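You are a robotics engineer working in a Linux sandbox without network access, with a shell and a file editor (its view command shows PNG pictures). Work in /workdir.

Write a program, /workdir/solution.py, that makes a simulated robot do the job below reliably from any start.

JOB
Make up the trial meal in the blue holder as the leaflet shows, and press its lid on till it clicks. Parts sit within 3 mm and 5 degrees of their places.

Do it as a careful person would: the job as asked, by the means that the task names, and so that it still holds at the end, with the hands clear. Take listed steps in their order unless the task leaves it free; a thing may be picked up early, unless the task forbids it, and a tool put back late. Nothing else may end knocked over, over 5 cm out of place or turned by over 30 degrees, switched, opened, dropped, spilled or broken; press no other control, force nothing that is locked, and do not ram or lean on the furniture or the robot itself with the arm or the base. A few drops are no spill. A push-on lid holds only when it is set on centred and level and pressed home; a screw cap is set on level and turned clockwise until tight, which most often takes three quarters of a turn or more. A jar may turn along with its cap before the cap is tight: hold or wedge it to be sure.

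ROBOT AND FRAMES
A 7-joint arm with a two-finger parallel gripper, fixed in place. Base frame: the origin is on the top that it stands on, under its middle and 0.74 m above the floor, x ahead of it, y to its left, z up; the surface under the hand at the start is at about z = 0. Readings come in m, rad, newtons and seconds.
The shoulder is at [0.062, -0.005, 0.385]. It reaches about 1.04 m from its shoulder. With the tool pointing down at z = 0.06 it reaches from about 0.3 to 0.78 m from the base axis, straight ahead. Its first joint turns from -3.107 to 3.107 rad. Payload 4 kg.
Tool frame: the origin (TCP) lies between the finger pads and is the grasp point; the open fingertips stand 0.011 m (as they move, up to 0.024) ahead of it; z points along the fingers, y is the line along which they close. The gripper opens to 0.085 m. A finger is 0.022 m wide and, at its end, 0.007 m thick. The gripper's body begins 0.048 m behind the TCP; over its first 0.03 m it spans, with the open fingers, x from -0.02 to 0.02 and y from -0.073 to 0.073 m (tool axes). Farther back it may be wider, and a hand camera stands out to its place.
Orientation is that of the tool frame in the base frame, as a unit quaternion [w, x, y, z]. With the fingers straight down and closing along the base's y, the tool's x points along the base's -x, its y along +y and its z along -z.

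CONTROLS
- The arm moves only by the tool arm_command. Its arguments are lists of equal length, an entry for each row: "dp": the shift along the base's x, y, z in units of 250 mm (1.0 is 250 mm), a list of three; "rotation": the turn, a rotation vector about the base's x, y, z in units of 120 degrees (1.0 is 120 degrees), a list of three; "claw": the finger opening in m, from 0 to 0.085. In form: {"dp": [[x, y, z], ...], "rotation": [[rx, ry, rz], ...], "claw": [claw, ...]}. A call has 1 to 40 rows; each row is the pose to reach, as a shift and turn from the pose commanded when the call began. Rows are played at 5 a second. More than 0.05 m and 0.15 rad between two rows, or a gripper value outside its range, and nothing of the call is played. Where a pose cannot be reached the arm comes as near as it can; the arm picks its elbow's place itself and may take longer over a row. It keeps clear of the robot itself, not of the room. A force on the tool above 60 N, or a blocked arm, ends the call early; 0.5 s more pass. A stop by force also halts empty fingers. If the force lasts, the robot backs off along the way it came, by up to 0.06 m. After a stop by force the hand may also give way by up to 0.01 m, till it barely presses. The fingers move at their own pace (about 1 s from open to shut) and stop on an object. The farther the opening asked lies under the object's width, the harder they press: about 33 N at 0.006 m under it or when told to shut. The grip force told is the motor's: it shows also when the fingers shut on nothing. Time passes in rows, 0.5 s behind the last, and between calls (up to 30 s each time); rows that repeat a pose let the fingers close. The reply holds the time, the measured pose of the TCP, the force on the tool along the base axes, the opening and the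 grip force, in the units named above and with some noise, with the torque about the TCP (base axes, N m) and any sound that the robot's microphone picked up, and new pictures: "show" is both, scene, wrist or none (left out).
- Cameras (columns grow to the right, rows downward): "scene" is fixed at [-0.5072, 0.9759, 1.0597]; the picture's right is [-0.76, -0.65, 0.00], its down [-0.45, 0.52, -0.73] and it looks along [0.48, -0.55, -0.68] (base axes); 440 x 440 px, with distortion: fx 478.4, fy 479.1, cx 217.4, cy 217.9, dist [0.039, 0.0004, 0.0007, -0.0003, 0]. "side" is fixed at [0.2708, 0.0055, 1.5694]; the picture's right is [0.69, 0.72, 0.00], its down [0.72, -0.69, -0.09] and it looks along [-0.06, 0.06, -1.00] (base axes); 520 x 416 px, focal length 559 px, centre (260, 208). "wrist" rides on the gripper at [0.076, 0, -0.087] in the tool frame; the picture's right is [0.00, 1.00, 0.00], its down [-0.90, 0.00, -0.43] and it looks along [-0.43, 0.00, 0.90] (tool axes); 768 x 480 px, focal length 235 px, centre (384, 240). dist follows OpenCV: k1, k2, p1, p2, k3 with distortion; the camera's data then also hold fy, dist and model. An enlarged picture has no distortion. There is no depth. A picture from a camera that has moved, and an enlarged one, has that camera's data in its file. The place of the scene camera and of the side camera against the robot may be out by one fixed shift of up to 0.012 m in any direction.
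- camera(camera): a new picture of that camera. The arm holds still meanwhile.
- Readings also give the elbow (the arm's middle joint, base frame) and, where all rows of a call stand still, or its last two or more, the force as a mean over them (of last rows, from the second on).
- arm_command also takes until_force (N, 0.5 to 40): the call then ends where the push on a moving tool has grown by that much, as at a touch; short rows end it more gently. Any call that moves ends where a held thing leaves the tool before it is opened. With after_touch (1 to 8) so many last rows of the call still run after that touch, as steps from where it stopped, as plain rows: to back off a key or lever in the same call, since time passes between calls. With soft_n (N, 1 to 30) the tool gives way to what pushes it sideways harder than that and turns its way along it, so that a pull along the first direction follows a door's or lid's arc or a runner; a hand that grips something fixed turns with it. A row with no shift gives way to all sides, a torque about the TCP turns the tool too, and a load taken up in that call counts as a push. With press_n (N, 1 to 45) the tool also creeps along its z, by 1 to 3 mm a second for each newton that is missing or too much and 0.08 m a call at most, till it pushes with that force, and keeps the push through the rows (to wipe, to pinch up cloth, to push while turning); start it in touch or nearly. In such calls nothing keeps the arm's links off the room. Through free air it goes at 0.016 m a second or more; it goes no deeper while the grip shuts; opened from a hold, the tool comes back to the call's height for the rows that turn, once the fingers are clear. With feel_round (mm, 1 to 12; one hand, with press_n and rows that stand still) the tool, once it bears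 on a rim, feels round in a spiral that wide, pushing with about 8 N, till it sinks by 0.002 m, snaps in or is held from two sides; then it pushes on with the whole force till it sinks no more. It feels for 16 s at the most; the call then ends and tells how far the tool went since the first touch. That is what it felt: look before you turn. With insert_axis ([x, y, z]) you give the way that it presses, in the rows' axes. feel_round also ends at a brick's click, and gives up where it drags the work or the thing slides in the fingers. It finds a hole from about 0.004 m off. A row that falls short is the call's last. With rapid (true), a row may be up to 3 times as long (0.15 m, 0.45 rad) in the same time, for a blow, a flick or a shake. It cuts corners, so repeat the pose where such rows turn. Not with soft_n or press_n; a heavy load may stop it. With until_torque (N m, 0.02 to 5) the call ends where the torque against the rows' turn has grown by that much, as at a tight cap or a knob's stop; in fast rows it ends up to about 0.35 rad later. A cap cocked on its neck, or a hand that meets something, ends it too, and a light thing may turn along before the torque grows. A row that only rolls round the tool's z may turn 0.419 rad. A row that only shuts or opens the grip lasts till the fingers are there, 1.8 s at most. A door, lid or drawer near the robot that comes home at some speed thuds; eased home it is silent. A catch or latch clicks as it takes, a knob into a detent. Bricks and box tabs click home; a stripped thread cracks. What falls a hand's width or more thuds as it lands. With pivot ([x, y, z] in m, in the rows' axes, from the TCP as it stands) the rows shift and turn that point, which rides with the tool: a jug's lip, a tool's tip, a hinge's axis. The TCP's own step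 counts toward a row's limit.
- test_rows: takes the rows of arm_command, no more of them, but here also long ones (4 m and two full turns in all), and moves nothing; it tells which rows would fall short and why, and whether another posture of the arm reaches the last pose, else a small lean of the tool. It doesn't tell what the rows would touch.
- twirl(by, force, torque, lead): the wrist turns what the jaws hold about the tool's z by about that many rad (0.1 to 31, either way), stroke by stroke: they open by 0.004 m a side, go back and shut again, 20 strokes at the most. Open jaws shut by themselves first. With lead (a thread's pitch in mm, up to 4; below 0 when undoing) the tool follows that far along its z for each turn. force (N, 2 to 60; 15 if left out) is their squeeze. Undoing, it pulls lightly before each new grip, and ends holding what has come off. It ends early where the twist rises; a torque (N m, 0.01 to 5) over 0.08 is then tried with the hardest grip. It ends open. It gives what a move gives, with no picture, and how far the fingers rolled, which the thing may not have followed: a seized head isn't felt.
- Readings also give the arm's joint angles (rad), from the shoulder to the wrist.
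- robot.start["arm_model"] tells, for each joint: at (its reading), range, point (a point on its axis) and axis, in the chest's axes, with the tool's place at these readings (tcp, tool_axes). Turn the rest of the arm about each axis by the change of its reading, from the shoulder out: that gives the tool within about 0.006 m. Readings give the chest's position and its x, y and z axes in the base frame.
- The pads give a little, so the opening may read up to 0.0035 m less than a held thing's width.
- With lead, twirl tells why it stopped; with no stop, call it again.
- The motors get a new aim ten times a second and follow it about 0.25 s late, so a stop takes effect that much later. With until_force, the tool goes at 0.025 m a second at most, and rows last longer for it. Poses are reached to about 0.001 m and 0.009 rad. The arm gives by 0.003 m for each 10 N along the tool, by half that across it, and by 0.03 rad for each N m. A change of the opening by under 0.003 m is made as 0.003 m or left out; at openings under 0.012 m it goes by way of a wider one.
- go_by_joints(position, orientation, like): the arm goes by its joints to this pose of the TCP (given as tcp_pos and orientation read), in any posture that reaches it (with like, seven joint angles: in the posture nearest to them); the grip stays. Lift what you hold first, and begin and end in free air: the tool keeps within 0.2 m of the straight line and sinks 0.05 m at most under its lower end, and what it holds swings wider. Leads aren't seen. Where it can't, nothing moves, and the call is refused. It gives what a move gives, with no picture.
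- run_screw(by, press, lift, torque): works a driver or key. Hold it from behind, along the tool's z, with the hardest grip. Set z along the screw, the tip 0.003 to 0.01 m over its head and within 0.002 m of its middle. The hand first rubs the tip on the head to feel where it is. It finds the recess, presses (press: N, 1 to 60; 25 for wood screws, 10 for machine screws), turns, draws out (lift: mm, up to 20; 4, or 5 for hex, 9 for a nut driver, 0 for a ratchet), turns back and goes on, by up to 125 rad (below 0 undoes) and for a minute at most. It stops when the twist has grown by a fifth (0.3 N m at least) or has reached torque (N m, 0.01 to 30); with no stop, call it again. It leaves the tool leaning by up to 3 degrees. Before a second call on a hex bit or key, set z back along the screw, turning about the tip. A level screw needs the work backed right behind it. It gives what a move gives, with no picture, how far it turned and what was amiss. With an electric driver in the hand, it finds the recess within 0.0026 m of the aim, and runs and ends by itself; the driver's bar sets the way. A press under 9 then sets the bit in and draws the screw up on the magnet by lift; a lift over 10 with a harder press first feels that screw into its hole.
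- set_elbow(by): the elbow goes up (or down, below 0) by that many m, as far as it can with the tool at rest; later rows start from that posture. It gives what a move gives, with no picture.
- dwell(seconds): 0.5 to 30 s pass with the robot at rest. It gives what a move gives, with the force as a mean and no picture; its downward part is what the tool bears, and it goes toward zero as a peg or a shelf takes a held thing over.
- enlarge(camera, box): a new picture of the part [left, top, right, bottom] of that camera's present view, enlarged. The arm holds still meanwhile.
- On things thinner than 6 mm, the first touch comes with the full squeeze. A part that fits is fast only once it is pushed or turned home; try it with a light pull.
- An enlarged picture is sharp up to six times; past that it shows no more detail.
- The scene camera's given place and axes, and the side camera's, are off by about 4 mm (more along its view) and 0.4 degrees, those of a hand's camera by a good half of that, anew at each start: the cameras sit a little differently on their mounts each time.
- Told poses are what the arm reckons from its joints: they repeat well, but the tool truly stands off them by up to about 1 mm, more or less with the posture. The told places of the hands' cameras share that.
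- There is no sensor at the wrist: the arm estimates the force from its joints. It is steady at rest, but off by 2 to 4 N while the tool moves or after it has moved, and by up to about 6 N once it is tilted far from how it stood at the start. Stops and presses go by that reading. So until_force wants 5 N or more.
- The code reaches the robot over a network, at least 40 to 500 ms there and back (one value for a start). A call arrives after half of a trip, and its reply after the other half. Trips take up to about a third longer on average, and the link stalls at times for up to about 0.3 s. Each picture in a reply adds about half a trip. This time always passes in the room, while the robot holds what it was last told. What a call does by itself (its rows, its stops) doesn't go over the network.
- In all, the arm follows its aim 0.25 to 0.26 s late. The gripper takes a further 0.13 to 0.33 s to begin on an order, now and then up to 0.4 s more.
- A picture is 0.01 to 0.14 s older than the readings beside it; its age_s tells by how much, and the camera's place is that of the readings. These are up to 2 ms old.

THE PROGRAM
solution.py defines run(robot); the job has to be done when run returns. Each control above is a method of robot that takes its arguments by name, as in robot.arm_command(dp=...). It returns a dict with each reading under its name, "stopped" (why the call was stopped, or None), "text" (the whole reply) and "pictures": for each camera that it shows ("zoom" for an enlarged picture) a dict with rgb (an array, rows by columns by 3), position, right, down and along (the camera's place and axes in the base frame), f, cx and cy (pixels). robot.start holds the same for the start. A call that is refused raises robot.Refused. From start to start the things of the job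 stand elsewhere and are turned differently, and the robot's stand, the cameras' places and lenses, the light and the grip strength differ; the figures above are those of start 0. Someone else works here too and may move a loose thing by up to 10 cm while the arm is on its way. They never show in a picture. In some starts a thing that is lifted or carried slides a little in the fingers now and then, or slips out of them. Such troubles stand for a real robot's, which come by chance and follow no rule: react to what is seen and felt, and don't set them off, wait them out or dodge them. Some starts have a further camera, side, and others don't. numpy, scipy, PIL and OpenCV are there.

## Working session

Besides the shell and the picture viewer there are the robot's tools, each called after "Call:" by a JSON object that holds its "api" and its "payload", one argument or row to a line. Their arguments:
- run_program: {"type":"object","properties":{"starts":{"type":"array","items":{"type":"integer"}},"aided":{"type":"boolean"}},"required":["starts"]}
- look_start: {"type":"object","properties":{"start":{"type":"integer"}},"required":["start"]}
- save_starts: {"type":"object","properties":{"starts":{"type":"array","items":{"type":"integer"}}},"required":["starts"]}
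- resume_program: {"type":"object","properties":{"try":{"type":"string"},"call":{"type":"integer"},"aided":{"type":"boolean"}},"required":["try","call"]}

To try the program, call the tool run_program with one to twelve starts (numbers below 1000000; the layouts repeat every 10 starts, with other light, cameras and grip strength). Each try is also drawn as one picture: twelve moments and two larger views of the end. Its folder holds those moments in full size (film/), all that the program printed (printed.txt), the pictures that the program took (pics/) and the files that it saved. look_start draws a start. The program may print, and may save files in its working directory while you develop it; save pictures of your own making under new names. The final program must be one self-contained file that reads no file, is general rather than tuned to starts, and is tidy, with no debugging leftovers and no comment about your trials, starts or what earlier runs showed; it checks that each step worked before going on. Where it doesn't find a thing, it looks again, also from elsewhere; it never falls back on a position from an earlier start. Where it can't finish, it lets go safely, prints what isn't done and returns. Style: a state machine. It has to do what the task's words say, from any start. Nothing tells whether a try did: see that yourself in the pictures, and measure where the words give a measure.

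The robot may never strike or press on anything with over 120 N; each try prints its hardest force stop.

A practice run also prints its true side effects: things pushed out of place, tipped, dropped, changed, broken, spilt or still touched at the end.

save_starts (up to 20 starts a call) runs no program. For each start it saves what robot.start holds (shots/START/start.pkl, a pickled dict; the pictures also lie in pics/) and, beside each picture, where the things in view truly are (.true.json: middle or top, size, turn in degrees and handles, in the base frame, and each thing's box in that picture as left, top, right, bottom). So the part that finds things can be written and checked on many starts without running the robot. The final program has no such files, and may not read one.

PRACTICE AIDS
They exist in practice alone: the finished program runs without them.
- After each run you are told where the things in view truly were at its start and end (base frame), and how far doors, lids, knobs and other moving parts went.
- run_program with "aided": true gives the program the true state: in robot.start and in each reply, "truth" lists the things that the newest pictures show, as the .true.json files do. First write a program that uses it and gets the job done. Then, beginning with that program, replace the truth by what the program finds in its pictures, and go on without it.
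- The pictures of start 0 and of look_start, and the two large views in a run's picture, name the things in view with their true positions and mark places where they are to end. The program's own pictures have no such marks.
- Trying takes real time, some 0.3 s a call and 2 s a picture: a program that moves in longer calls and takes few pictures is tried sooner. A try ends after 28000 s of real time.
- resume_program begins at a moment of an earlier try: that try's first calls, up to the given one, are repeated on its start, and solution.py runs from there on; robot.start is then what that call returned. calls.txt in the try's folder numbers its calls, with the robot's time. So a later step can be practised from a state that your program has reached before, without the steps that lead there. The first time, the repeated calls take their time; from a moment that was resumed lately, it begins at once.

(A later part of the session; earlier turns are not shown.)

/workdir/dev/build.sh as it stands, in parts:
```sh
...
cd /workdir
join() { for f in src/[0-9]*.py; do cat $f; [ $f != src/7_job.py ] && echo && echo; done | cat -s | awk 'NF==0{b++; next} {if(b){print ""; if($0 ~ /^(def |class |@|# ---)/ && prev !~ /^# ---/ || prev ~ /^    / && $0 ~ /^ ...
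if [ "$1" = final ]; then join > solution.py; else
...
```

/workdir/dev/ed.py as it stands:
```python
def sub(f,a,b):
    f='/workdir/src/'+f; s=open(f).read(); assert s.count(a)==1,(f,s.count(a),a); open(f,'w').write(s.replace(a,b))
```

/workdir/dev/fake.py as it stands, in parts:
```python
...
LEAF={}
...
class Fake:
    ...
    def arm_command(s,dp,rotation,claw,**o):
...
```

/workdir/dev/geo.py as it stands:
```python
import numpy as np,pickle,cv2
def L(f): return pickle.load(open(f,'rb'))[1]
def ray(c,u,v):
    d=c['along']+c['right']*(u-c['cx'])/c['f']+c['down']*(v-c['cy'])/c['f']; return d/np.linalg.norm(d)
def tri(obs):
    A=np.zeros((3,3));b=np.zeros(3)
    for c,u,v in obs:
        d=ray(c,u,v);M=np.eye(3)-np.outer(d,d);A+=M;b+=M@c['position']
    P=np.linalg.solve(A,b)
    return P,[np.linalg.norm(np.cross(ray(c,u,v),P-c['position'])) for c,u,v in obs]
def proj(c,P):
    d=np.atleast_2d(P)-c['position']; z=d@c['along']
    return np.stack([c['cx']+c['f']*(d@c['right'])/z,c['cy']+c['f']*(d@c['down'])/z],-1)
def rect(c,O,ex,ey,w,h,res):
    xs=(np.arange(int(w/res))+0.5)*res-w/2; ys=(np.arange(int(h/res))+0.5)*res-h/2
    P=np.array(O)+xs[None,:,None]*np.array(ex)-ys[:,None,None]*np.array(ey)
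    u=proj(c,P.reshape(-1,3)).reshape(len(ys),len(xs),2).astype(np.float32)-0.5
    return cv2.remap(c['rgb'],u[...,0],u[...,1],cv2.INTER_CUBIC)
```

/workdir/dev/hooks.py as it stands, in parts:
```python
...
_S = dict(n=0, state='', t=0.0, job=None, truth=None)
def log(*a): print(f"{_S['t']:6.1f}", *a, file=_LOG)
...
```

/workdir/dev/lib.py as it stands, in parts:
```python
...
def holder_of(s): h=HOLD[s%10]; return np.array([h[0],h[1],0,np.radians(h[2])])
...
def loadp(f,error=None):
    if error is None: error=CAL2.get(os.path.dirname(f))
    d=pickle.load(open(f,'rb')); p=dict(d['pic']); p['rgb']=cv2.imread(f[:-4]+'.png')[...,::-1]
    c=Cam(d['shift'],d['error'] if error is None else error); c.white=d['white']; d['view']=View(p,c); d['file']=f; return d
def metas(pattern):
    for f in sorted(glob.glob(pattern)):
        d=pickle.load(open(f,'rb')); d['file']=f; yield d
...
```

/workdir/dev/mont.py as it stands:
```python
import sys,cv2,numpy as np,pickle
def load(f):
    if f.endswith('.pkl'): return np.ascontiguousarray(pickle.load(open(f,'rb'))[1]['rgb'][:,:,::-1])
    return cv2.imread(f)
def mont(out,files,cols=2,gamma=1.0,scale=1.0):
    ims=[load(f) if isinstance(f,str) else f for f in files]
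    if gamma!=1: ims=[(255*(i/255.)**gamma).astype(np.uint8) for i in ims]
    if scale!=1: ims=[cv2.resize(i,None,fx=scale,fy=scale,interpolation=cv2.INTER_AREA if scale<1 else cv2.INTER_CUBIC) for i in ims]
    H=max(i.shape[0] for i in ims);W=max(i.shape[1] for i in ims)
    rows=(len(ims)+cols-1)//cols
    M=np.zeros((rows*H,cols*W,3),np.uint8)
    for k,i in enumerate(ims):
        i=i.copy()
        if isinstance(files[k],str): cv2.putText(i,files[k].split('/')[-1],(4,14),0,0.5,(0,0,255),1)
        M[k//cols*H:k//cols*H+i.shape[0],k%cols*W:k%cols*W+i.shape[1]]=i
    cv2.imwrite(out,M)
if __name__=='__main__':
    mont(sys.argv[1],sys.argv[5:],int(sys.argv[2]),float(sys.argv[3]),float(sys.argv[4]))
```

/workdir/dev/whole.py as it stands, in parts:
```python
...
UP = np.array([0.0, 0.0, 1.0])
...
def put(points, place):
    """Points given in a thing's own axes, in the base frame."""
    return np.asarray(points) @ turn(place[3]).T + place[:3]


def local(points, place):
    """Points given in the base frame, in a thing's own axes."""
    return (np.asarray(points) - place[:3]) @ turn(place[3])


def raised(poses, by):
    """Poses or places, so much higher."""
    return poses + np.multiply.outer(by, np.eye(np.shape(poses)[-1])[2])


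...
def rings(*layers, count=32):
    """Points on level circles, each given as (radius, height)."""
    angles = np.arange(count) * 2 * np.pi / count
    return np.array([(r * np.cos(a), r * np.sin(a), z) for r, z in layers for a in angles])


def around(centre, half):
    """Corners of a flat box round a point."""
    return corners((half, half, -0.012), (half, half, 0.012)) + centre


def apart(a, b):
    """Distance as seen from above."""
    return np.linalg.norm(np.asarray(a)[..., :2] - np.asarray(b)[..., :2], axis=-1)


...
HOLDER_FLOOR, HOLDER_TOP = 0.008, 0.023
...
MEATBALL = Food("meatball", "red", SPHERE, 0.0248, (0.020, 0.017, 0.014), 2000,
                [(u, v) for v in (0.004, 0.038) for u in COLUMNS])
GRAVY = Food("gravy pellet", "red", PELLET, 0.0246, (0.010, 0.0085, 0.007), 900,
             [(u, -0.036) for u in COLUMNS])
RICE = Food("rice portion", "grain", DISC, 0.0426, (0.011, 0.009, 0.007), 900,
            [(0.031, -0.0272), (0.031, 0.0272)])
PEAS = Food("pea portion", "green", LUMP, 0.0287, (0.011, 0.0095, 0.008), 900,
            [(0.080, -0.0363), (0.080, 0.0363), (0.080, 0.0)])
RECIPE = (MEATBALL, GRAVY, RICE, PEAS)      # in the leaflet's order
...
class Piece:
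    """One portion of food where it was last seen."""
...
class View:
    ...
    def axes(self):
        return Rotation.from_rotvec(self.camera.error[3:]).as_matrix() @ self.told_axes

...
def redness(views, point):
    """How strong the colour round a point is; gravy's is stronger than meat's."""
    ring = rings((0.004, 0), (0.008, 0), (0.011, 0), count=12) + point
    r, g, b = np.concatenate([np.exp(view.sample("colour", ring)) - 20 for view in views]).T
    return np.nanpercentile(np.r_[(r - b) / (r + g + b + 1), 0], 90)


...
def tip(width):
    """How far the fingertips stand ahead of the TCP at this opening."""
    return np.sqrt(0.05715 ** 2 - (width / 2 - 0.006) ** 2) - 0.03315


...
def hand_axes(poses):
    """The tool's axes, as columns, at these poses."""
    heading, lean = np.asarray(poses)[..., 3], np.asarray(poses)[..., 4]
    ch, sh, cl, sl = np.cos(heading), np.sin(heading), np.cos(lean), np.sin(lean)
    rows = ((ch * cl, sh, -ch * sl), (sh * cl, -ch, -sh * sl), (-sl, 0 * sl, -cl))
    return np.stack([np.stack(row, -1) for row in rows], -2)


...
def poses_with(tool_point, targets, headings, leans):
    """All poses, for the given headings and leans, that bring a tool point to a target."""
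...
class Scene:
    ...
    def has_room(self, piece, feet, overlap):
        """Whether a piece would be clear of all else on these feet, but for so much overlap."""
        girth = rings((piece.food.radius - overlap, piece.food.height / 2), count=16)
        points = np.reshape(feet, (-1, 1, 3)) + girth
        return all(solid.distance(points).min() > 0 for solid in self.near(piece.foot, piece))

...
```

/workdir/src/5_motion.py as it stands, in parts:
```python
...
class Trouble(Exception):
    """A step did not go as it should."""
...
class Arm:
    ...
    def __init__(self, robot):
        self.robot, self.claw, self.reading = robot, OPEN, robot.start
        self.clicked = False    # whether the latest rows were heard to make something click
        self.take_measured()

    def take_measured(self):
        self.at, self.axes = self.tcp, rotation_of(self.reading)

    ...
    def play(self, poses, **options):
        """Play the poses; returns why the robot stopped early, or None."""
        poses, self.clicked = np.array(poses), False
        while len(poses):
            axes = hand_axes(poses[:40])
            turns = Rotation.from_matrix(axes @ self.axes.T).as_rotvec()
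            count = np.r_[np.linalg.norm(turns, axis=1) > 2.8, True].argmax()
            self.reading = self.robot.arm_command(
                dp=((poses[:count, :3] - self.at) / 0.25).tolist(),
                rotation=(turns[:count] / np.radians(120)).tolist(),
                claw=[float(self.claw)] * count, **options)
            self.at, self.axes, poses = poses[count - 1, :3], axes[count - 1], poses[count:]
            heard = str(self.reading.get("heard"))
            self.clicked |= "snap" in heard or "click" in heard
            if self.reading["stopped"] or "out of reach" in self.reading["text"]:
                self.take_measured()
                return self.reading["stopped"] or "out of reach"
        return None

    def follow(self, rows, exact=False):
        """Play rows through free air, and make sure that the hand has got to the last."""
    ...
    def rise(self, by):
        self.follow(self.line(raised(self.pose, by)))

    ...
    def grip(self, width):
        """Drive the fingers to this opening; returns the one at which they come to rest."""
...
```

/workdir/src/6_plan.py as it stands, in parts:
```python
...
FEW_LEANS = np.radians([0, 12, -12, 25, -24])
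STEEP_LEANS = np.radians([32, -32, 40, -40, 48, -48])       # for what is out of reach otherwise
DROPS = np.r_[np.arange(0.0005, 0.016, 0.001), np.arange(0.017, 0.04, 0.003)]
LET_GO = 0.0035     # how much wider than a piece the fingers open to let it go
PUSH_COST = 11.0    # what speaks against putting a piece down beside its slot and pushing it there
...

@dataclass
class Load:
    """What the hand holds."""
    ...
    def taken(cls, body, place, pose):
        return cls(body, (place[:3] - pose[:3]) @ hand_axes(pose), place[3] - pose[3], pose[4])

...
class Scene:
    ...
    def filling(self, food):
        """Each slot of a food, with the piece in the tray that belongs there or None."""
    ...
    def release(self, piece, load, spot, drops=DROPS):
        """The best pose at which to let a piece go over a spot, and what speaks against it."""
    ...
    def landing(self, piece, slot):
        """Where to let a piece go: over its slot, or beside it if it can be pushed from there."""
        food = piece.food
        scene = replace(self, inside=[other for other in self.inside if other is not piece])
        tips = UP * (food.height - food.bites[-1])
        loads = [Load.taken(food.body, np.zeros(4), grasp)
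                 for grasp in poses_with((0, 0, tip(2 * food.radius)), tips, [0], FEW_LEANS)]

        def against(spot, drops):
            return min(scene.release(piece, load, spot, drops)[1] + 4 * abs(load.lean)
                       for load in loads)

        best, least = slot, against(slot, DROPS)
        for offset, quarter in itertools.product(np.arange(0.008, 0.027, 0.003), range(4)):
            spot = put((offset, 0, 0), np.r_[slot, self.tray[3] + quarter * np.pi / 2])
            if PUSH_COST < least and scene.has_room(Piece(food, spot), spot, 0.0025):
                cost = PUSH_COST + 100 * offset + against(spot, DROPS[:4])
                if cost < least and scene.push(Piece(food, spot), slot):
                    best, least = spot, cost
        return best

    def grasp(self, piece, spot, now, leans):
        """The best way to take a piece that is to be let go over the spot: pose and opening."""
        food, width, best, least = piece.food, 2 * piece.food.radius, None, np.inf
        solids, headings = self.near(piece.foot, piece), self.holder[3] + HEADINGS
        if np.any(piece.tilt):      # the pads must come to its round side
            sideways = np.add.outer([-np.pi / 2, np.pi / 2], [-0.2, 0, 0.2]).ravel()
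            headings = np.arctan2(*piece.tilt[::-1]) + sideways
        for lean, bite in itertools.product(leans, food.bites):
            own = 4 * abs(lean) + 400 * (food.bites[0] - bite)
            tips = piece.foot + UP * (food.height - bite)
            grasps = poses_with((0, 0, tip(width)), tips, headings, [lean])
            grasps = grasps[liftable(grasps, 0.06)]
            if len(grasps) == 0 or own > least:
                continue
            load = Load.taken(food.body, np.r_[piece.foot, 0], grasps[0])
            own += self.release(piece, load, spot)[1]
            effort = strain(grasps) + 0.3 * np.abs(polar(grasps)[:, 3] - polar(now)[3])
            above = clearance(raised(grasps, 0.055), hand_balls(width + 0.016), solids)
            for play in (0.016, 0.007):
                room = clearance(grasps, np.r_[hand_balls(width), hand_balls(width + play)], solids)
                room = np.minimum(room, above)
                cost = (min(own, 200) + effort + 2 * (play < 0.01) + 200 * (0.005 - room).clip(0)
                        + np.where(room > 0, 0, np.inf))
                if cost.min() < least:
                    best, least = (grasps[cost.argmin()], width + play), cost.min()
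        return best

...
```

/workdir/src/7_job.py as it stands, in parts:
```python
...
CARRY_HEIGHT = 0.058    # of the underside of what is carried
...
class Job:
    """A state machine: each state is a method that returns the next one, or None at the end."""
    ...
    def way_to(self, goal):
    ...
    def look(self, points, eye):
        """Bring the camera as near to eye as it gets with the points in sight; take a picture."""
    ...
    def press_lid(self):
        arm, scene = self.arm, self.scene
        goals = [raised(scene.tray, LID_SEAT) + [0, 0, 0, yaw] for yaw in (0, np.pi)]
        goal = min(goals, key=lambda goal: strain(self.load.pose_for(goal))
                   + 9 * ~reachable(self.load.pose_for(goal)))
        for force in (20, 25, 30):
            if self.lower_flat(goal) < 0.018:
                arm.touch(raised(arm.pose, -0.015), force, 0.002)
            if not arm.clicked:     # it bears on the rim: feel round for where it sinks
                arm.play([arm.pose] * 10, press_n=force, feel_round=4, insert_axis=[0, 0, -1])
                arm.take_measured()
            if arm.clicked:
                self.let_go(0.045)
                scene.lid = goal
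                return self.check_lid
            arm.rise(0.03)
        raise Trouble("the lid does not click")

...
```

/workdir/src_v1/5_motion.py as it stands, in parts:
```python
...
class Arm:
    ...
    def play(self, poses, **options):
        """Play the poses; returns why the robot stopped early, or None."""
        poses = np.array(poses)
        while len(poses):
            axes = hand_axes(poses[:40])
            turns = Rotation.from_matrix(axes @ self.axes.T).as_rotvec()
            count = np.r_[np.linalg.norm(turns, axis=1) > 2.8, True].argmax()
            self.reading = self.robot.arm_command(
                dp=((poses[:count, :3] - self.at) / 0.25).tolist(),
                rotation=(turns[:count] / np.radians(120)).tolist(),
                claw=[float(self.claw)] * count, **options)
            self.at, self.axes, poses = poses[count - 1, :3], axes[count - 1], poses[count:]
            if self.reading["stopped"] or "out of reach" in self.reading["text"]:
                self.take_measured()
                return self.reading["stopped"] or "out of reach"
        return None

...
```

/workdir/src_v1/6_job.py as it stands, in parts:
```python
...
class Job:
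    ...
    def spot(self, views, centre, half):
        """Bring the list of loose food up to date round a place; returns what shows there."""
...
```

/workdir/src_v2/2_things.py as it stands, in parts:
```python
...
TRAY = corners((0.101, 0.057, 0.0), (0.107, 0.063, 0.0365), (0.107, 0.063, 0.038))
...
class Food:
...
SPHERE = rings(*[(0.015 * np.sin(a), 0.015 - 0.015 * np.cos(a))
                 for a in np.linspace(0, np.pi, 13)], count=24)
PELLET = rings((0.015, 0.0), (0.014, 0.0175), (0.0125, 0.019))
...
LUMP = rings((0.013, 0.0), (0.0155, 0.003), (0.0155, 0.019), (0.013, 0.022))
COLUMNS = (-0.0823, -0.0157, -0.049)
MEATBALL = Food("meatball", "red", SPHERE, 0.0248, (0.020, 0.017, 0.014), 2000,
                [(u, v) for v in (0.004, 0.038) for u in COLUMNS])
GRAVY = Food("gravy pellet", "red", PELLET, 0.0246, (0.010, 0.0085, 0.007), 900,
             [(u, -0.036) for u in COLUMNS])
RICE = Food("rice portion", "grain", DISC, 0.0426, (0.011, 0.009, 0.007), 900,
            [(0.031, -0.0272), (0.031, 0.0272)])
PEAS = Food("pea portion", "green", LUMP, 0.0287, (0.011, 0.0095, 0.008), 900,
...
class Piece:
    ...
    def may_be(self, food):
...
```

```bash
cd /workdir/dev; cat > f1.py <<'E'
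from lib import *
for d in sorted(glob.glob('../runs/031_start*')+glob.glob('../runs/021_start*')+glob.glob('../runs/016_start*')+glob.glob('../runs/015_start*')):
    F=sorted(glob.glob(d+'/p*_inspect.pkl'))
    if len(F)<14: continue
    B,G=[],[]
    for f in F[-8::3]:
        m=loadp(f); v=m['view']
        for t in m['truth']:
            if apart(t['centre'],m['holder'])>0.11: continue
            p=np.r_[t['centre'][:2],0.03]
            if 'meatball' in t['name']: B.append(redness([v],p))
            if 'gravy' in t['name']: G.append(redness([v],p))
    if B and G: print(d[-11:],'ball %.3f..%.3f pellet %.3f..%.3f'%(min(B),max(B),min(G),max(G)))
# tilted things
seen=set()
for d in sorted(glob.glob('../runs/0[123]*_start*')):
    for m in metas(d+'/p*.pkl'):
        for t in m.get('truth') or []:
            if t.get('tilt',0)>8 and any(k in t['name'] for k in('gravy','rice','pea')) and t['centre'][2]<0.05:
                k=(d,t['name'],round(t['tilt']/10))
                if k not in seen: seen.add(k); print(d[-11:],{a:b for a,b in t.items() if 'box' not in a})
E
python3 f1.py 2>&1 | cut -c1-260
```

```text
015_start32 ball 0.304..0.334 pellet 0.377..0.413
015_start33 ball 0.299..0.326 pellet 0.395..0.412
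015_start39 ball 0.294..0.319 pellet 0.390..0.422
016_start40 ball 0.300..0.330 pellet 0.393..0.418
016_start41 ball 0.286..0.313 pellet 0.341..0.408
021_start42 ball 0.300..0.328 pellet 0.371..0.413
021_start45 ball 0.295..0.334 pellet 0.401..0.424
021_start46 ball 0.297..0.320 pellet 0.392..0.428
021_start47 ball 0.271..0.307 pellet 0.354..0.411
021_start49 ball 0.298..0.329 pellet 0.390..0.422
021_start50 ball 0.300..0.328 pellet 0.376..0.428
021_start51 ball 0.293..0.329 pellet 0.358..0.413
031_start52 ball 0.319..0.358 pellet 0.403..0.451
031_start53 ball 0.302..0.330 pellet 0.377..0.425
031_start54 ball 0.284..0.329 pellet 0.382..0.426
031_start55 ball 0.284..0.312 pellet 0.389..0.406
031_start56 ball 0.287..0.318 pellet 0.390..0.418
031_start57 ball 0.285..0.310 pellet 0.387..0.430
031_start58 ball 0.306..0.347 pellet 0.400..0.430
013_start30 {'name': 'rice portion', 'centre': [0.341, -0.268, 0.02], 'size': [0.047, 0.047, 0.024], 'yaw': -29.0, 'tilt': 23, 'foot_top_z': [-0.004, 0.043]}
014_start30 {'name': 'rice portion', 'centre': [0.341, -0.268, 0.02], 'size': [0.047, 0.047, 0.024], 'yaw': -29.0, 'tilt': 23, 'foot_top_z': [-0.004, 0.043]}
014_start31 {'name': 'rice portion', 'centre': [0.269, -0.027, 0.035], 'size': [0.047, 0.047, 0.024], 'yaw': -121.0, 'tilt': 90, 'foot_top_z': [0.007, 0.063]}
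015_start33 {'name': 'pea portion', 'centre': [0.18, -0.308, 0.016], 'size': [0.033, 0.032, 0.022], 'yaw': -177.0, 'tilt': 26, 'foot_top_z': [-0.003, 0.035]}
016_start40 {'name': 'rice portion', 'centre': [0.341, -0.268, 0.02], 'size': [0.047, 0.047, 0.024], 'yaw': -29.0, 'tilt': 23, 'foot_top_z': [-0.004, 0.043]}
021_start43 {'name': 'pea portion', 'centre': [0.18, -0.308, 0.016], 'size': [0.033, 0.032, 0.022], 'yaw': -177.0, 'tilt': 26, 'foot_top_z': [-0.003, 0.035]}
021_start50 {'name': 'rice portion', 'centre': [0.341, -0.268, 0.02], 'size': [0.047, 0.047, 0.024], 'yaw': -29.0, 'tilt': 23, 'foot_top_z': [-0.004, 0.043]}
031_start53 {'name': 'pea portion', 'centre': [0.18, -0.308, 0.016], 'size': [0.033, 0.032, 0.022], 'yaw': -177.0, 'tilt': 26, 'foot_top_z': [-0.003, 0.035]}
035_start63 {'name': 'pea portion', 'centre': [0.18, -0.308, 0.016], 'size': [0.033, 0.032, 0.022], 'yaw': -177.0, 'tilt': 26, 'foot_top_z': [-0.003, 0.035]}
```

```bash
cd /workdir; grep -h "   slide" runs/0[23]*/log.txt runs/016*/log.txt| awk '{v=$NF; if (v>1.2||v<-1.2) printf "%s ", v; n++} END {print "\nn="n}'; grep -h "carry_food" runs/031*/log.txt runs/021*/log.txt | wc -l; cd dev; cat nud.py; grep -l "permutations" *.py
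```

```text
1.7 1.3 1.7 1.3 1.4 -2.2 3.0 -5.0 -2.0 -1.3 -2.8 1.9 2.0 2.0 -1.8 1.6 4.2 2.7 -1.6 2.0 6.4] [0.7] [0.6] [0.6] [0.9] [1.2] [0.6] [0.1] [0.6] [0.4] [-0.4] [-4.1] [-0.9] [-0.7] [1.4] [1.3] ] 6.7] [-1.4] [-1.5] [-0.3] [-0.7] [-0.] [-1.4] [-3.1] [-1.3] [-1.5] [-1.9] [-3.4] [-2.4] [-1.4] [-1.8] [-1.1] [-1.] [-0.8] ] 13.6] 12.4] 7.9] 
n=262
214
from lib import *
def parse(l): return {k:np.array(eval(v)) for k,v in re.findall(r'([mgrp]\d)(\[[^\]]*\])',l)}
for d in sys.argv[1:]:
    s=int(d.split('start')[1]); h=holder_of(s); prev=None; cur=None
    for l in open(d+'/log.txt'):
        if 'STATE nudge' in l:
            name=re.search(r"\('([a-z ]+)'",l).group(1); p=np.array(eval(re.search(r'array\((\[.*\])',l).group(1))); cur=dict(name=name,p=local(p,h),arm=[])
        elif cur and ' arm ' in l: cur['arm'].append(l)
        elif ' inside ' in l:
            now=parse(l)
            if cur:
                f=FOODS[cur['name']]; k=min((k for k in prev if k[0]==f.name[0]),key=lambda k:apart(np.array(f.slots[int(k[1])])+prev[k]/1000,cur['p']))
                t=[a for a in cur['arm'] if "8.0}" in a]
                if t and np.hypot(*prev[k])<8 and k in now:
                    t=t[0]; pos=eval(re.search(r'\} (\[[^\]]*\])',t).group(1)); w=re.search(r' w ([0-9.]+)',t).group(1); F=re.search(r' F (\[[^\]]*\])',t).group(1)
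                    u=-prev[k]/np.hypot(*prev[k]); mv=now[k]-prev[k]
                    print(s,k,prev[k],'->',now[k],f'want {np.hypot(*prev[k]):.1f} got {mv@u:.1f}','w',w,'z',pos[2],'STOP' if 'stopped' in t else '')
                cur=None
            prev=now
```

```bash
cd /workdir; rm -rf src_v3; cp -r src src_v3; cd dev; python3 - <<'E'
from ed import sub
sub('6_plan.py','''DROPS = np.r_''','''SHIFTS = (0, 0.003, -0.003, 0.005, -0.005)      # how far off the pads' middle a piece may be taken
DROPS = np.r_''')
sub('6_plan.py','''        loads = [Load.taken(food.body, np.zeros(4), grasp)
                 for grasp in poses_with((0, 0, tip(2 * food.radius)), tips, [0], FEW_LEANS)]

        def against(spot, drops):
            return min(scene.release(piece, load, spot, drops)[1] + 4 * abs(load.lean)
                       for load in loads)
''','''        loads = [(Load.taken(food.body, np.zeros(4), grasp), awkward(grasp[4], shift))
                 for shift in SHIFTS
                 for grasp in poses_with((shift, 0, tip(2 * food.radius)), tips, [0], FEW_LEANS)]

        def against(spot, drops):
            return min(scene.release(piece, load, spot, drops)[1] + own for load, own in loads)
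''')
sub('6_plan.py','''        for lean, bite in itertools.product(leans, food.bites):
            own = 4 * abs(lean) + 400 * (food.bites[0] - bite)
            tips = piece.foot + UP * (food.height - bite)
            grasps = poses_with((0, 0, tip(width)), tips, headings, [lean])
''','''        for shift, lean, bite in itertools.product(SHIFTS, leans, food.bites):
            own = awkward(lean, shift) + 400 * (food.bites[0] - bite)
            tips = piece.foot + UP * (food.height - bite)
            grasps = poses_with((shift, 0, tip(width)), tips, headings, [lean])
''')
sub('6_plan.py','''@dataclass
class Scene:''','''def awkward(lean, shift):
    """What speaks against taking a piece with the hand leaning, or off the middle of the pads."""
    return 4 * abs(lean) + 800 * abs(shift)


@dataclass
class Scene:''')
E
cat > f2.py <<'E'
from lib import *
import fake
Lo=int(sys.argv[1]); h=holder_of(Lo)
sc=Scene(holder=h,leaflet=fake.LEAF[Lo],tray=raised(h,HOLDER_FLOOR))
def cost(food,slot):
    piece=Piece(food,slot); spot=sc.landing(piece,slot)
    tips=UP*(food.height-food.bites[-1]); best=(np.inf,)
    for shift in SHIFTS:
        for g in poses_with((shift,0,tip(2*food.radius)),tips,[0],FEW_LEANS):
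            load=Load.taken(food.body,np.zeros(4),g); r,c=sc.release(piece,load,spot); c+=awkward(g[4],shift)
            if c<best[0]: best=(c,round(1000*((r[:3]+hand_axes(r)@load.foot)[2]-spot[2]),1),shift*1000,round(np.degrees(g[4])))
    off=apart(spot,slot)
    return (round(best[0]+(PUSH_COST+100*off)*(off>0),1),round(off*1000),)+best[1:]
out={}; before=[]
for food in (MEATBALL,GRAVY,RICE,PEAS):
    slots=[s for s,_ in sc.filling(food)]
    for n in range(len(slots)):
        for done in itertools.combinations(range(len(slots)),n):
            sc.inside=before+[Piece(food,slots[k]) for k in done]
            for k in range(len(slots)):
                if k not in done: out[food.name,frozenset(done),k]=cost(food,slots[k])
    before+=[Piece(food,s) for s in slots]
pickle.dump(out,open(f'order{Lo}.pkl','wb'))
E
export OMP_NUM_THREADS=1; (time python3 f2.py 0; python3 f2.py 4) > /tmp/o1 2>&1 & sleep 3; (python3 f2.py 1; python3 f2.py 5) > /tmp/o2 2>&1; wait; cat /tmp/o1 /tmp/o2
```

```text
Still running in the background as job /tmp/bash_jobs.1000/84a64c64dd49 (pid 22536).
```

```bash
cat /tmp/o1 /tmp/o2; cd /workdir/dev; cat > f3.py <<'E'
from lib import *
O={L:pickle.load(open(f'order{L}.pkl','rb')) for L in (0,4,1,5)}
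for food in RECIPE:
    n=len(food.slots); res=[]
    for p in itertools.permutations(range(n)):
        c={L:[O[L][food.name,frozenset(p[:i]),p[i]] for i in range(n)] for L in O}
        res.append((sum(x[0]**1.3 for L in O for x in c[L]),p,c))
    res.sort(key=lambda r:r[0])
    for r in res[:3]+[r for r in res if r[1]==tuple(range(n))]:
        print(food.name,round(r[0]),[tuple(round(1000*a) for a in food.slots[k]) for k in r[1]])
        for L in O: print('    ',L,' '.join(f'{x[0]:.0f}(o{x[1]} d{x[2]:.0f} s{x[3]:.0f} l{x[4]})' if len(x)>2 else 'inf' for x in r[2][L]))
E
python3 f3.py
```

```text
real	5m48.574s
user	5m1.004s
sys	0m45.429s
meatball 472 [(-82, 4), (-82, 38), (-16, 38), (-49, 38), (-49, 4), (-16, 4)]
     0 5(o0 d2 s0 l0) 14(o23 d0 s0 l0) 5(o0 d2 s0 l0) 14(o23 d0 s0 l0) 9(o0 d2 s5 l0) 11(o0 d2 s5 l0)
     4 5(o0 d2 s0 l0) 14(o23 d0 s0 l0) 7(o0 d2 s0 l0) 14(o20 d0 s0 l0) 10(o0 d2 s5 l12) 12(o0 d4 s5 l12)
     1 5(o0 d2 s0 l0) 14(o23 d0 s0 l0) 5(o0 d2 s0 l0) 14(o23 d0 s0 l0) 9(o0 d2 s5 l0) 11(o0 d2 s5 l0)
     5 5(o0 d2 s0 l0) 14(o23 d0 s0 l0) 5(o0 d2 s0 l0) 14(o23 d0 s0 l0) 9(o0 d2 s5 l0) 9(o0 d2 s5 l0)
meatball 474 [(-82, 4), (-16, 38), (-82, 38), (-49, 38), (-49, 4), (-16, 4)]
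     0 5(o0 d2 s0 l0) 5(o0 d2 s0 l0) 14(o20 d0 s0 l0) 14(o23 d0 s0 l0) 9(o0 d2 s5 l0) 11(o0 d2 s5 l0)
     4 5(o0 d2 s0 l0) 7(o0 d2 s0 l0) 14(o20 d0 s0 l0) 14(o20 d0 s0 l0) 10(o0 d2 s5 l12) 12(o0 d4 s5 l12)
     1 5(o0 d2 s0 l0) 5(o0 d2 s0 l0) 14(o20 d0 s0 l0) 14(o23 d0 s0 l0) 9(o0 d2 s5 l0) 11(o0 d2 s5 l0)
     5 5(o0 d2 s0 l0) 5(o0 d2 s0 l0) 14(o20 d0 s0 l0) 14(o23 d0 s0 l0) 9(o0 d2 s5 l0) 9(o0 d2 s5 l0)
meatball 474 [(-16, 38), (-82, 4), (-82, 38), (-49, 38), (-49, 4), (-16, 4)]
     0 5(o0 d2 s0 l0) 5(o0 d2 s0 l0) 14(o20 d0 s0 l0) 14(o23 d0 s0 l0) 9(o0 d2 s5 l0) 11(o0 d2 s5 l0)
     4 7(o0 d2 s0 l0) 5(o0 d2 s0 l0) 14(o20 d0 s0 l0) 14(o20 d0 s0 l0) 10(o0 d2 s5 l12) 12(o0 d4 s5 l12)
     1 5(o0 d2 s0 l0) 5(o0 d2 s0 l0) 14(o20 d0 s0 l0) 14(o23 d0 s0 l0) 9(o0 d2 s5 l0) 11(o0 d2 s5 l0)
     5 5(o0 d2 s0 l0) 5(o0 d2 s0 l0) 14(o20 d0 s0 l0) 14(o23 d0 s0 l0) 9(o0 d2 s5 l0) 9(o0 d2 s5 l0)
meatball 531 [(-82, 4), (-16, 4), (-49, 4), (-82, 38), (-16, 38), (-49, 38)]
     0 5(o0 d2 s0 l0) 5(o0 d2 s0 l0) 5(o0 d2 s0 l0) 14(o23 d0 s0 l0) 5(o0 d2 s0 l0) 25(o0 d12 s0 l0)
     4 5(o0 d2 s0 l0) 6(o0 d2 s0 l12) 7(o0 d2 s0 l0) 14(o23 d0 s0 l0) 7(o0 d2 s0 l0) 25(o0 d12 s0 l0)
     1 5(o0 d2 s0 l0) 6(o0 d2 s0 l12) 5(o0 d2 s0 l0) 14(o23 d0 s0 l0) 5(o0 d2 s0 l0) 25(o0 d12 s0 l0)
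     5 5(o0 d2 s0 l0) 5(o0 d2 s0 l0) 5(o0 d2 s0 l0) 14(o23 d0 s0 l0) 5(o0 d2 s0 l0) 25(o0 d12 s0 l0)
gravy pellet 279 [(-82, -36), (-16, -36), (-49, -36)]
     0 14(o26 d0 s0 l0) 9(o0 d6 s0 l0) 9(o0 d8 s0 l0)
     4 15(o26 d0 s0 l12) 11(o0 d8 s0 l12) 11(o0 d10 s0 l12)
     1 15(o26 d0 s0 l12) 9(o0 d8 s0 l12) 11(o0 d8 s0 l0)
     5 14(o26 d0 s0 l0) 7(o0 d6 s0 l0) 9(o0 d8 s0 l0)
gravy pellet 281 [(-16, -36), (-82, -36), (-49, -36)]
     0 9(o0 d6 s0 l0) 14(o23 d0 s0 l0) 9(o0 d8 s0 l0)
     4 11(o0 d8 s0 l12) 15(o23 d0 s0 l12) 11(o0 d10 s0 l12)
     1 9(o0 d8 s0 l12) 15(o23 d0 s0 l12) 11(o0 d8 s0 l0)
     5 7(o0 d6 s0 l0) 14(o23 d0 s0 l0) 9(o0 d8 s0 l0)
gravy pellet 294 [(-82, -36), (-49, -36), (-16, -36)]
     0 14(o26 d0 s0 l0) 9(o0 d8 s0 l0) 10(o0 d10 s0 l12)
     4 15(o26 d0 s0 l12) 11(o0 d10 s0 l12) 12(o0 d10 s0 l12)
     1 15(o26 d0 s0 l12) 10(o0 d10 s0 l12) 11(o0 d10 s0 l12)
     5 14(o26 d0 s0 l0) 9(o0 d8 s0 l0) 9(o0 d8 s0 l0)
gravy pellet 279 [(-82, -36), (-16, -36), (-49, -36)]
     0 14(o26 d0 s0 l0) 9(o0 d6 s0 l0) 9(o0 d8 s0 l0)
     4 15(o26 d0 s0 l12) 11(o0 d8 s0 l12) 11(o0 d10 s0 l12)
     1 15(o26 d0 s0 l12) 9(o0 d8 s0 l12) 11(o0 d8 s0 l0)
     5 14(o26 d0 s0 l0) 7(o0 d6 s0 l0) 9(o0 d8 s0 l0)
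rice portion 65 [(31, -27), (31, 27)]
     0 6(o0 d4 s0 l12) 4(o0 d2 s0 l0)
     4 8(o0 d4 s0 l12) 5(o0 d4 s0 l12)
     1 7(o0 d4 s0 l12) 4(o0 d2 s0 l0)
     5 4(o0 d4 s0 l0) 2(o0 d2 s0 l0)
rice portion 65 [(31, 27), (31, -27)]
     0 4(o0 d2 s0 l0) 6(o0 d4 s0 l12)
     4 5(o0 d4 s0 l12) 8(o0 d4 s0 l12)
     1 4(o0 d2 s0 l0) 7(o0 d4 s0 l12)
     5 2(o0 d2 s0 l0) 4(o0 d4 s0 l0)
rice portion 65 [(31, -27), (31, 27)]
     0 6(o0 d4 s0 l12) 4(o0 d2 s0 l0)
     4 8(o0 d4 s0 l12) 5(o0 d4 s0 l12)
     1 7(o0 d4 s0 l12) 4(o0 d2 s0 l0)
     5 4(o0 d4 s0 l0) 2(o0 d2 s0 l0)
pea portion 423 [(80, -36), (80, 36), (80, 0)]
     0 16(o17 d0 s0 l25) 15(o20 d0 s0 l12) 14(o0 d12 s0 l12)
     4 23(o0 d23 s0 l25) 16(o23 d0 s0 l25) 16(o0 d14 s0 l25)
     1 16(o17 d0 s0 l25) 16(o23 d0 s0 l25) 14(o0 d12 s0 l12)
     5 15(o23 d0 s0 l12) 15(o23 d0 s0 l12) 11(o0 d10 s0 l0)
pea portion 445 [(80, 36), (80, -36), (80, 0)]
     0 15(o20 d0 s0 l12) 23(o0 d23 s0 l25) 14(o0 d12 s0 l12)
     4 16(o23 d0 s0 l25) 23(o0 d23 s0 l25) 16(o0 d14 s0 l25)
     1 16(o23 d0 s0 l25) 16(o17 d0 s0 l25) 14(o0 d12 s0 l12)
     5 15(o23 d0 s0 l12) 15(o23 d0 s0 l12) 11(o0 d10 s0 l0)
pea portion 477 [(80, 36), (80, 0), (80, -36)]
     0 15(o20 d0 s0 l12) 11(o0 d10 s0 l25) 23(o0 d23 s0 l25)
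     4 16(o23 d0 s0 l25) 16(o0 d14 s0 l25) 23(o0 d23 s0 l25)
     1 16(o23 d0 s0 l25) 14(o0 d10 s0 l25) 23(o0 d23 s0 l25)
     5 15(o23 d0 s0 l12) 10(o0 d10 s0 l12) 22(o0 d23 s0 l12)
pea portion 423 [(80, -36), (80, 36), (80, 0)]
     0 16(o17 d0 s0 l25) 15(o20 d0 s0 l12) 14(o0 d12 s0 l12)
     4 23(o0 d23 s0 l25) 16(o23 d0 s0 l25) 16(o0 d14 s0 l25)
     1 16(o17 d0 s0 l25) 16(o23 d0 s0 l25) 14(o0 d12 s0 l12)
     5 15(o23 d0 s0 l12) 15(o23 d0 s0 l12) 11(o0 d10 s0 l0)
```

```bash
cd /workdir/dev; python3 - <<'E'
from ed import sub
# order of the balls
sub('2_things.py','''COLUMNS = (-0.0823, -0.0157, -0.049)
MEATBALL = Food("meatball", "red", SPHERE, 0.0248, (0.020, 0.017, 0.014), 2000,
                [(u, v) for v in (0.004, 0.038) for u in COLUMNS])
GRAVY = Food("gravy pellet", "red", PELLET, 0.0246, (0.010, 0.0085, 0.007), 900,
             [(u, -0.036) for u in COLUMNS])
''','''MEATBALL = Food("meatball", "red", SPHERE, 0.0248, (0.020, 0.017, 0.014), 2000,
                [(-0.0823, 0.004), (-0.0823, 0.038), (-0.0157, 0.038),
                 (-0.049, 0.038), (-0.049, 0.004), (-0.0157, 0.004)])
GRAVY = Food("gravy pellet", "red", PELLET, 0.0246, (0.010, 0.0085, 0.007), 900,
             [(-0.0823, -0.036), (-0.0157, -0.036), (-0.049, -0.036)])
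''')
# sticky click
sub('5_motion.py','''        self.clicked = False    # whether the latest rows were heard to make something click
''','''        self.clicked = False    # whether a click has been heard since this was cleared
''')
sub('5_motion.py','''        poses, self.clicked = np.array(poses), False
''','''        poses = np.array(poses)
''')
sub('7_job.py','''        for force in (20, 25, 30):
''','''        arm.clicked = False
        for force in (20, 25, 30):
''')
E
cat > stress0.py <<'E'

# data collection: drop pieces over the tray, take views, go on regardless
import zlib
_cf = Job.carry_food
_ST = dict(rng=None, n=0)
def _slip(j):
    arm, c, rng = j.arm, j.scene, _ST['rng']
    target = put((rng.uniform(-0.1, 0.1), rng.uniform(-0.055, 0.055), 0), c.tray)
    rel, cost = c.release(j.piece, j.load, j.spot)
    foot = rel[:3] + hand_axes(rel) @ j.load.foot
    goal = raised(rel, max(0.012, CARRY_HEIGHT - foot[2]))
    goal[:2] += (target - foot)[:2]
    rows = j.way_to(goal)
    if rows is None: return False
    if rng.random() < 0.6 and len(rows) > 8:      # let go on the move
        d = rows[-4] - rows[-5]; keep = rows[:-3].copy(); keep[:, :2] += np.linspace(0, 1, len(keep))[:, None] * (rows[-1] - rows[-4])[:2]
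        arm.follow(keep[:-4]); j.load = None; arm.claw = 2 * j.piece.food.radius + 0.012
        tail = [keep[-1] + np.r_[d[:2] * k * 0.6, 0, 0, 0] for k in (1, 2)]
        arm.play(list(keep[-4:]) + tail) if False else _late(arm, list(keep[-4:]) + tail)
    else:
        arm.follow(rows); j.load = None; arm.grip(2 * j.piece.food.radius + 0.012)
    j.load = None; arm.take_measured()
    return True
def _late(arm, rows):
    rows = np.array(rows); turns = Rotation.from_matrix(hand_axes(rows) @ arm.axes.T).as_rotvec()
    old = float(_ST['claw'])
    arm.reading = arm.robot.arm_command(dp=((rows[:, :3] - arm.at) / 0.25).tolist(), rotation=(turns / np.radians(120)).tolist(), claw=[old] * 2 + [float(arm.claw)] * (len(rows) - 2))
    arm.take_measured(); arm.grip(arm.claw)
def _views(j, before):
    c = j.scene; _S['state'] = 'stray'
    j.arm.rise(0.05)
    j.look(put(TRAY * [1.2, 1.3, 1], c.tray), put((0, 0, 0.27), c.tray))
    T = [t for t in _S['truth'] if j.piece.food.name in t['name'] and apart(t['centre'], c.tray) < 0.2 and all(apart(t['centre'], b) > 0.004 for b in before)]
    for t in T: log('SLIPPED', t['name'], np.round(local(np.array(t['centre']), c.tray) * 1000), 'tilt', t['tilt'], 'yaw', t['yaw'], t['foot_top_z'])
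    if T and (np.abs(local(np.array(T[0]['centre']), c.tray)[:2]) < [0.118, 0.074]).all():
        for o in rings((0.06, 0.18), count=4):
            with suppress(Trouble):
                p = np.array(T[0]['centre']); j.look(around(p, j.piece.food.radius + 0.03), put(o, np.r_[p[:2], 0.02, c.tray[3]]))
def carry_food(j, spot):
    if _ST['rng'] is None: _ST['rng'] = np.random.default_rng(zlib.crc32(j.camera.white.tobytes())); _ST['from'] = _ST['rng'].choice([2, 4, 6, 6, 7, 9, 9, 10, 11])
    if _S['state'] == 'place_food' and len(j.scene.inside) >= _ST['from'] and _ST['rng'].random() < 0.7 and _ST['n'] < 9:
        _ST['claw'] = j.arm.claw
        before = [p.foot for p in j.scene.inside + j.scene.loose if p.food is j.piece.food]
        if _slip(j):
            _ST['n'] += 1; _views(j, before)
            raise Trouble('SIMULATED slip')
    return _cf(j, spot)
Job.carry_food = carry_food
_cp = Job.choose_piece
def choose_piece(j, food):
    if not j.scene.has_room(Piece(food, j.slot), j.slot, 0.005) or not any(p.may_be(food) for p in j.scene.loose): log('SKIP', food.name); return None
    return _cp(j, food)
Job.choose_piece = choose_piece
Job.fetch_lid = lambda j: j.finish
E
./build.sh dev/stress0.py; for L in 0 4; do python3 fake.py $L; done
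```

```text
1956 solution.py
The meal is made up and closed.
0 14 rows 2558 calls 358 nudges 16 aside 0 m3/0 m1/0 m3/0 m1/0 m2/0 m2/4 g0/0 g6/0 g8/0 r4/16 r2/4 p0/16 p0/16 p12/16 109s
The meal is made up and closed.
4 14 rows 3485 calls 447 nudges 24 aside 0 m3/-6 m0/0 m4/4 m1/0 m2/4 m2/4 g0/8 g9/16 g10/8 r4/16 r2/8 p29/16 p0/25 p12/16 82s
```

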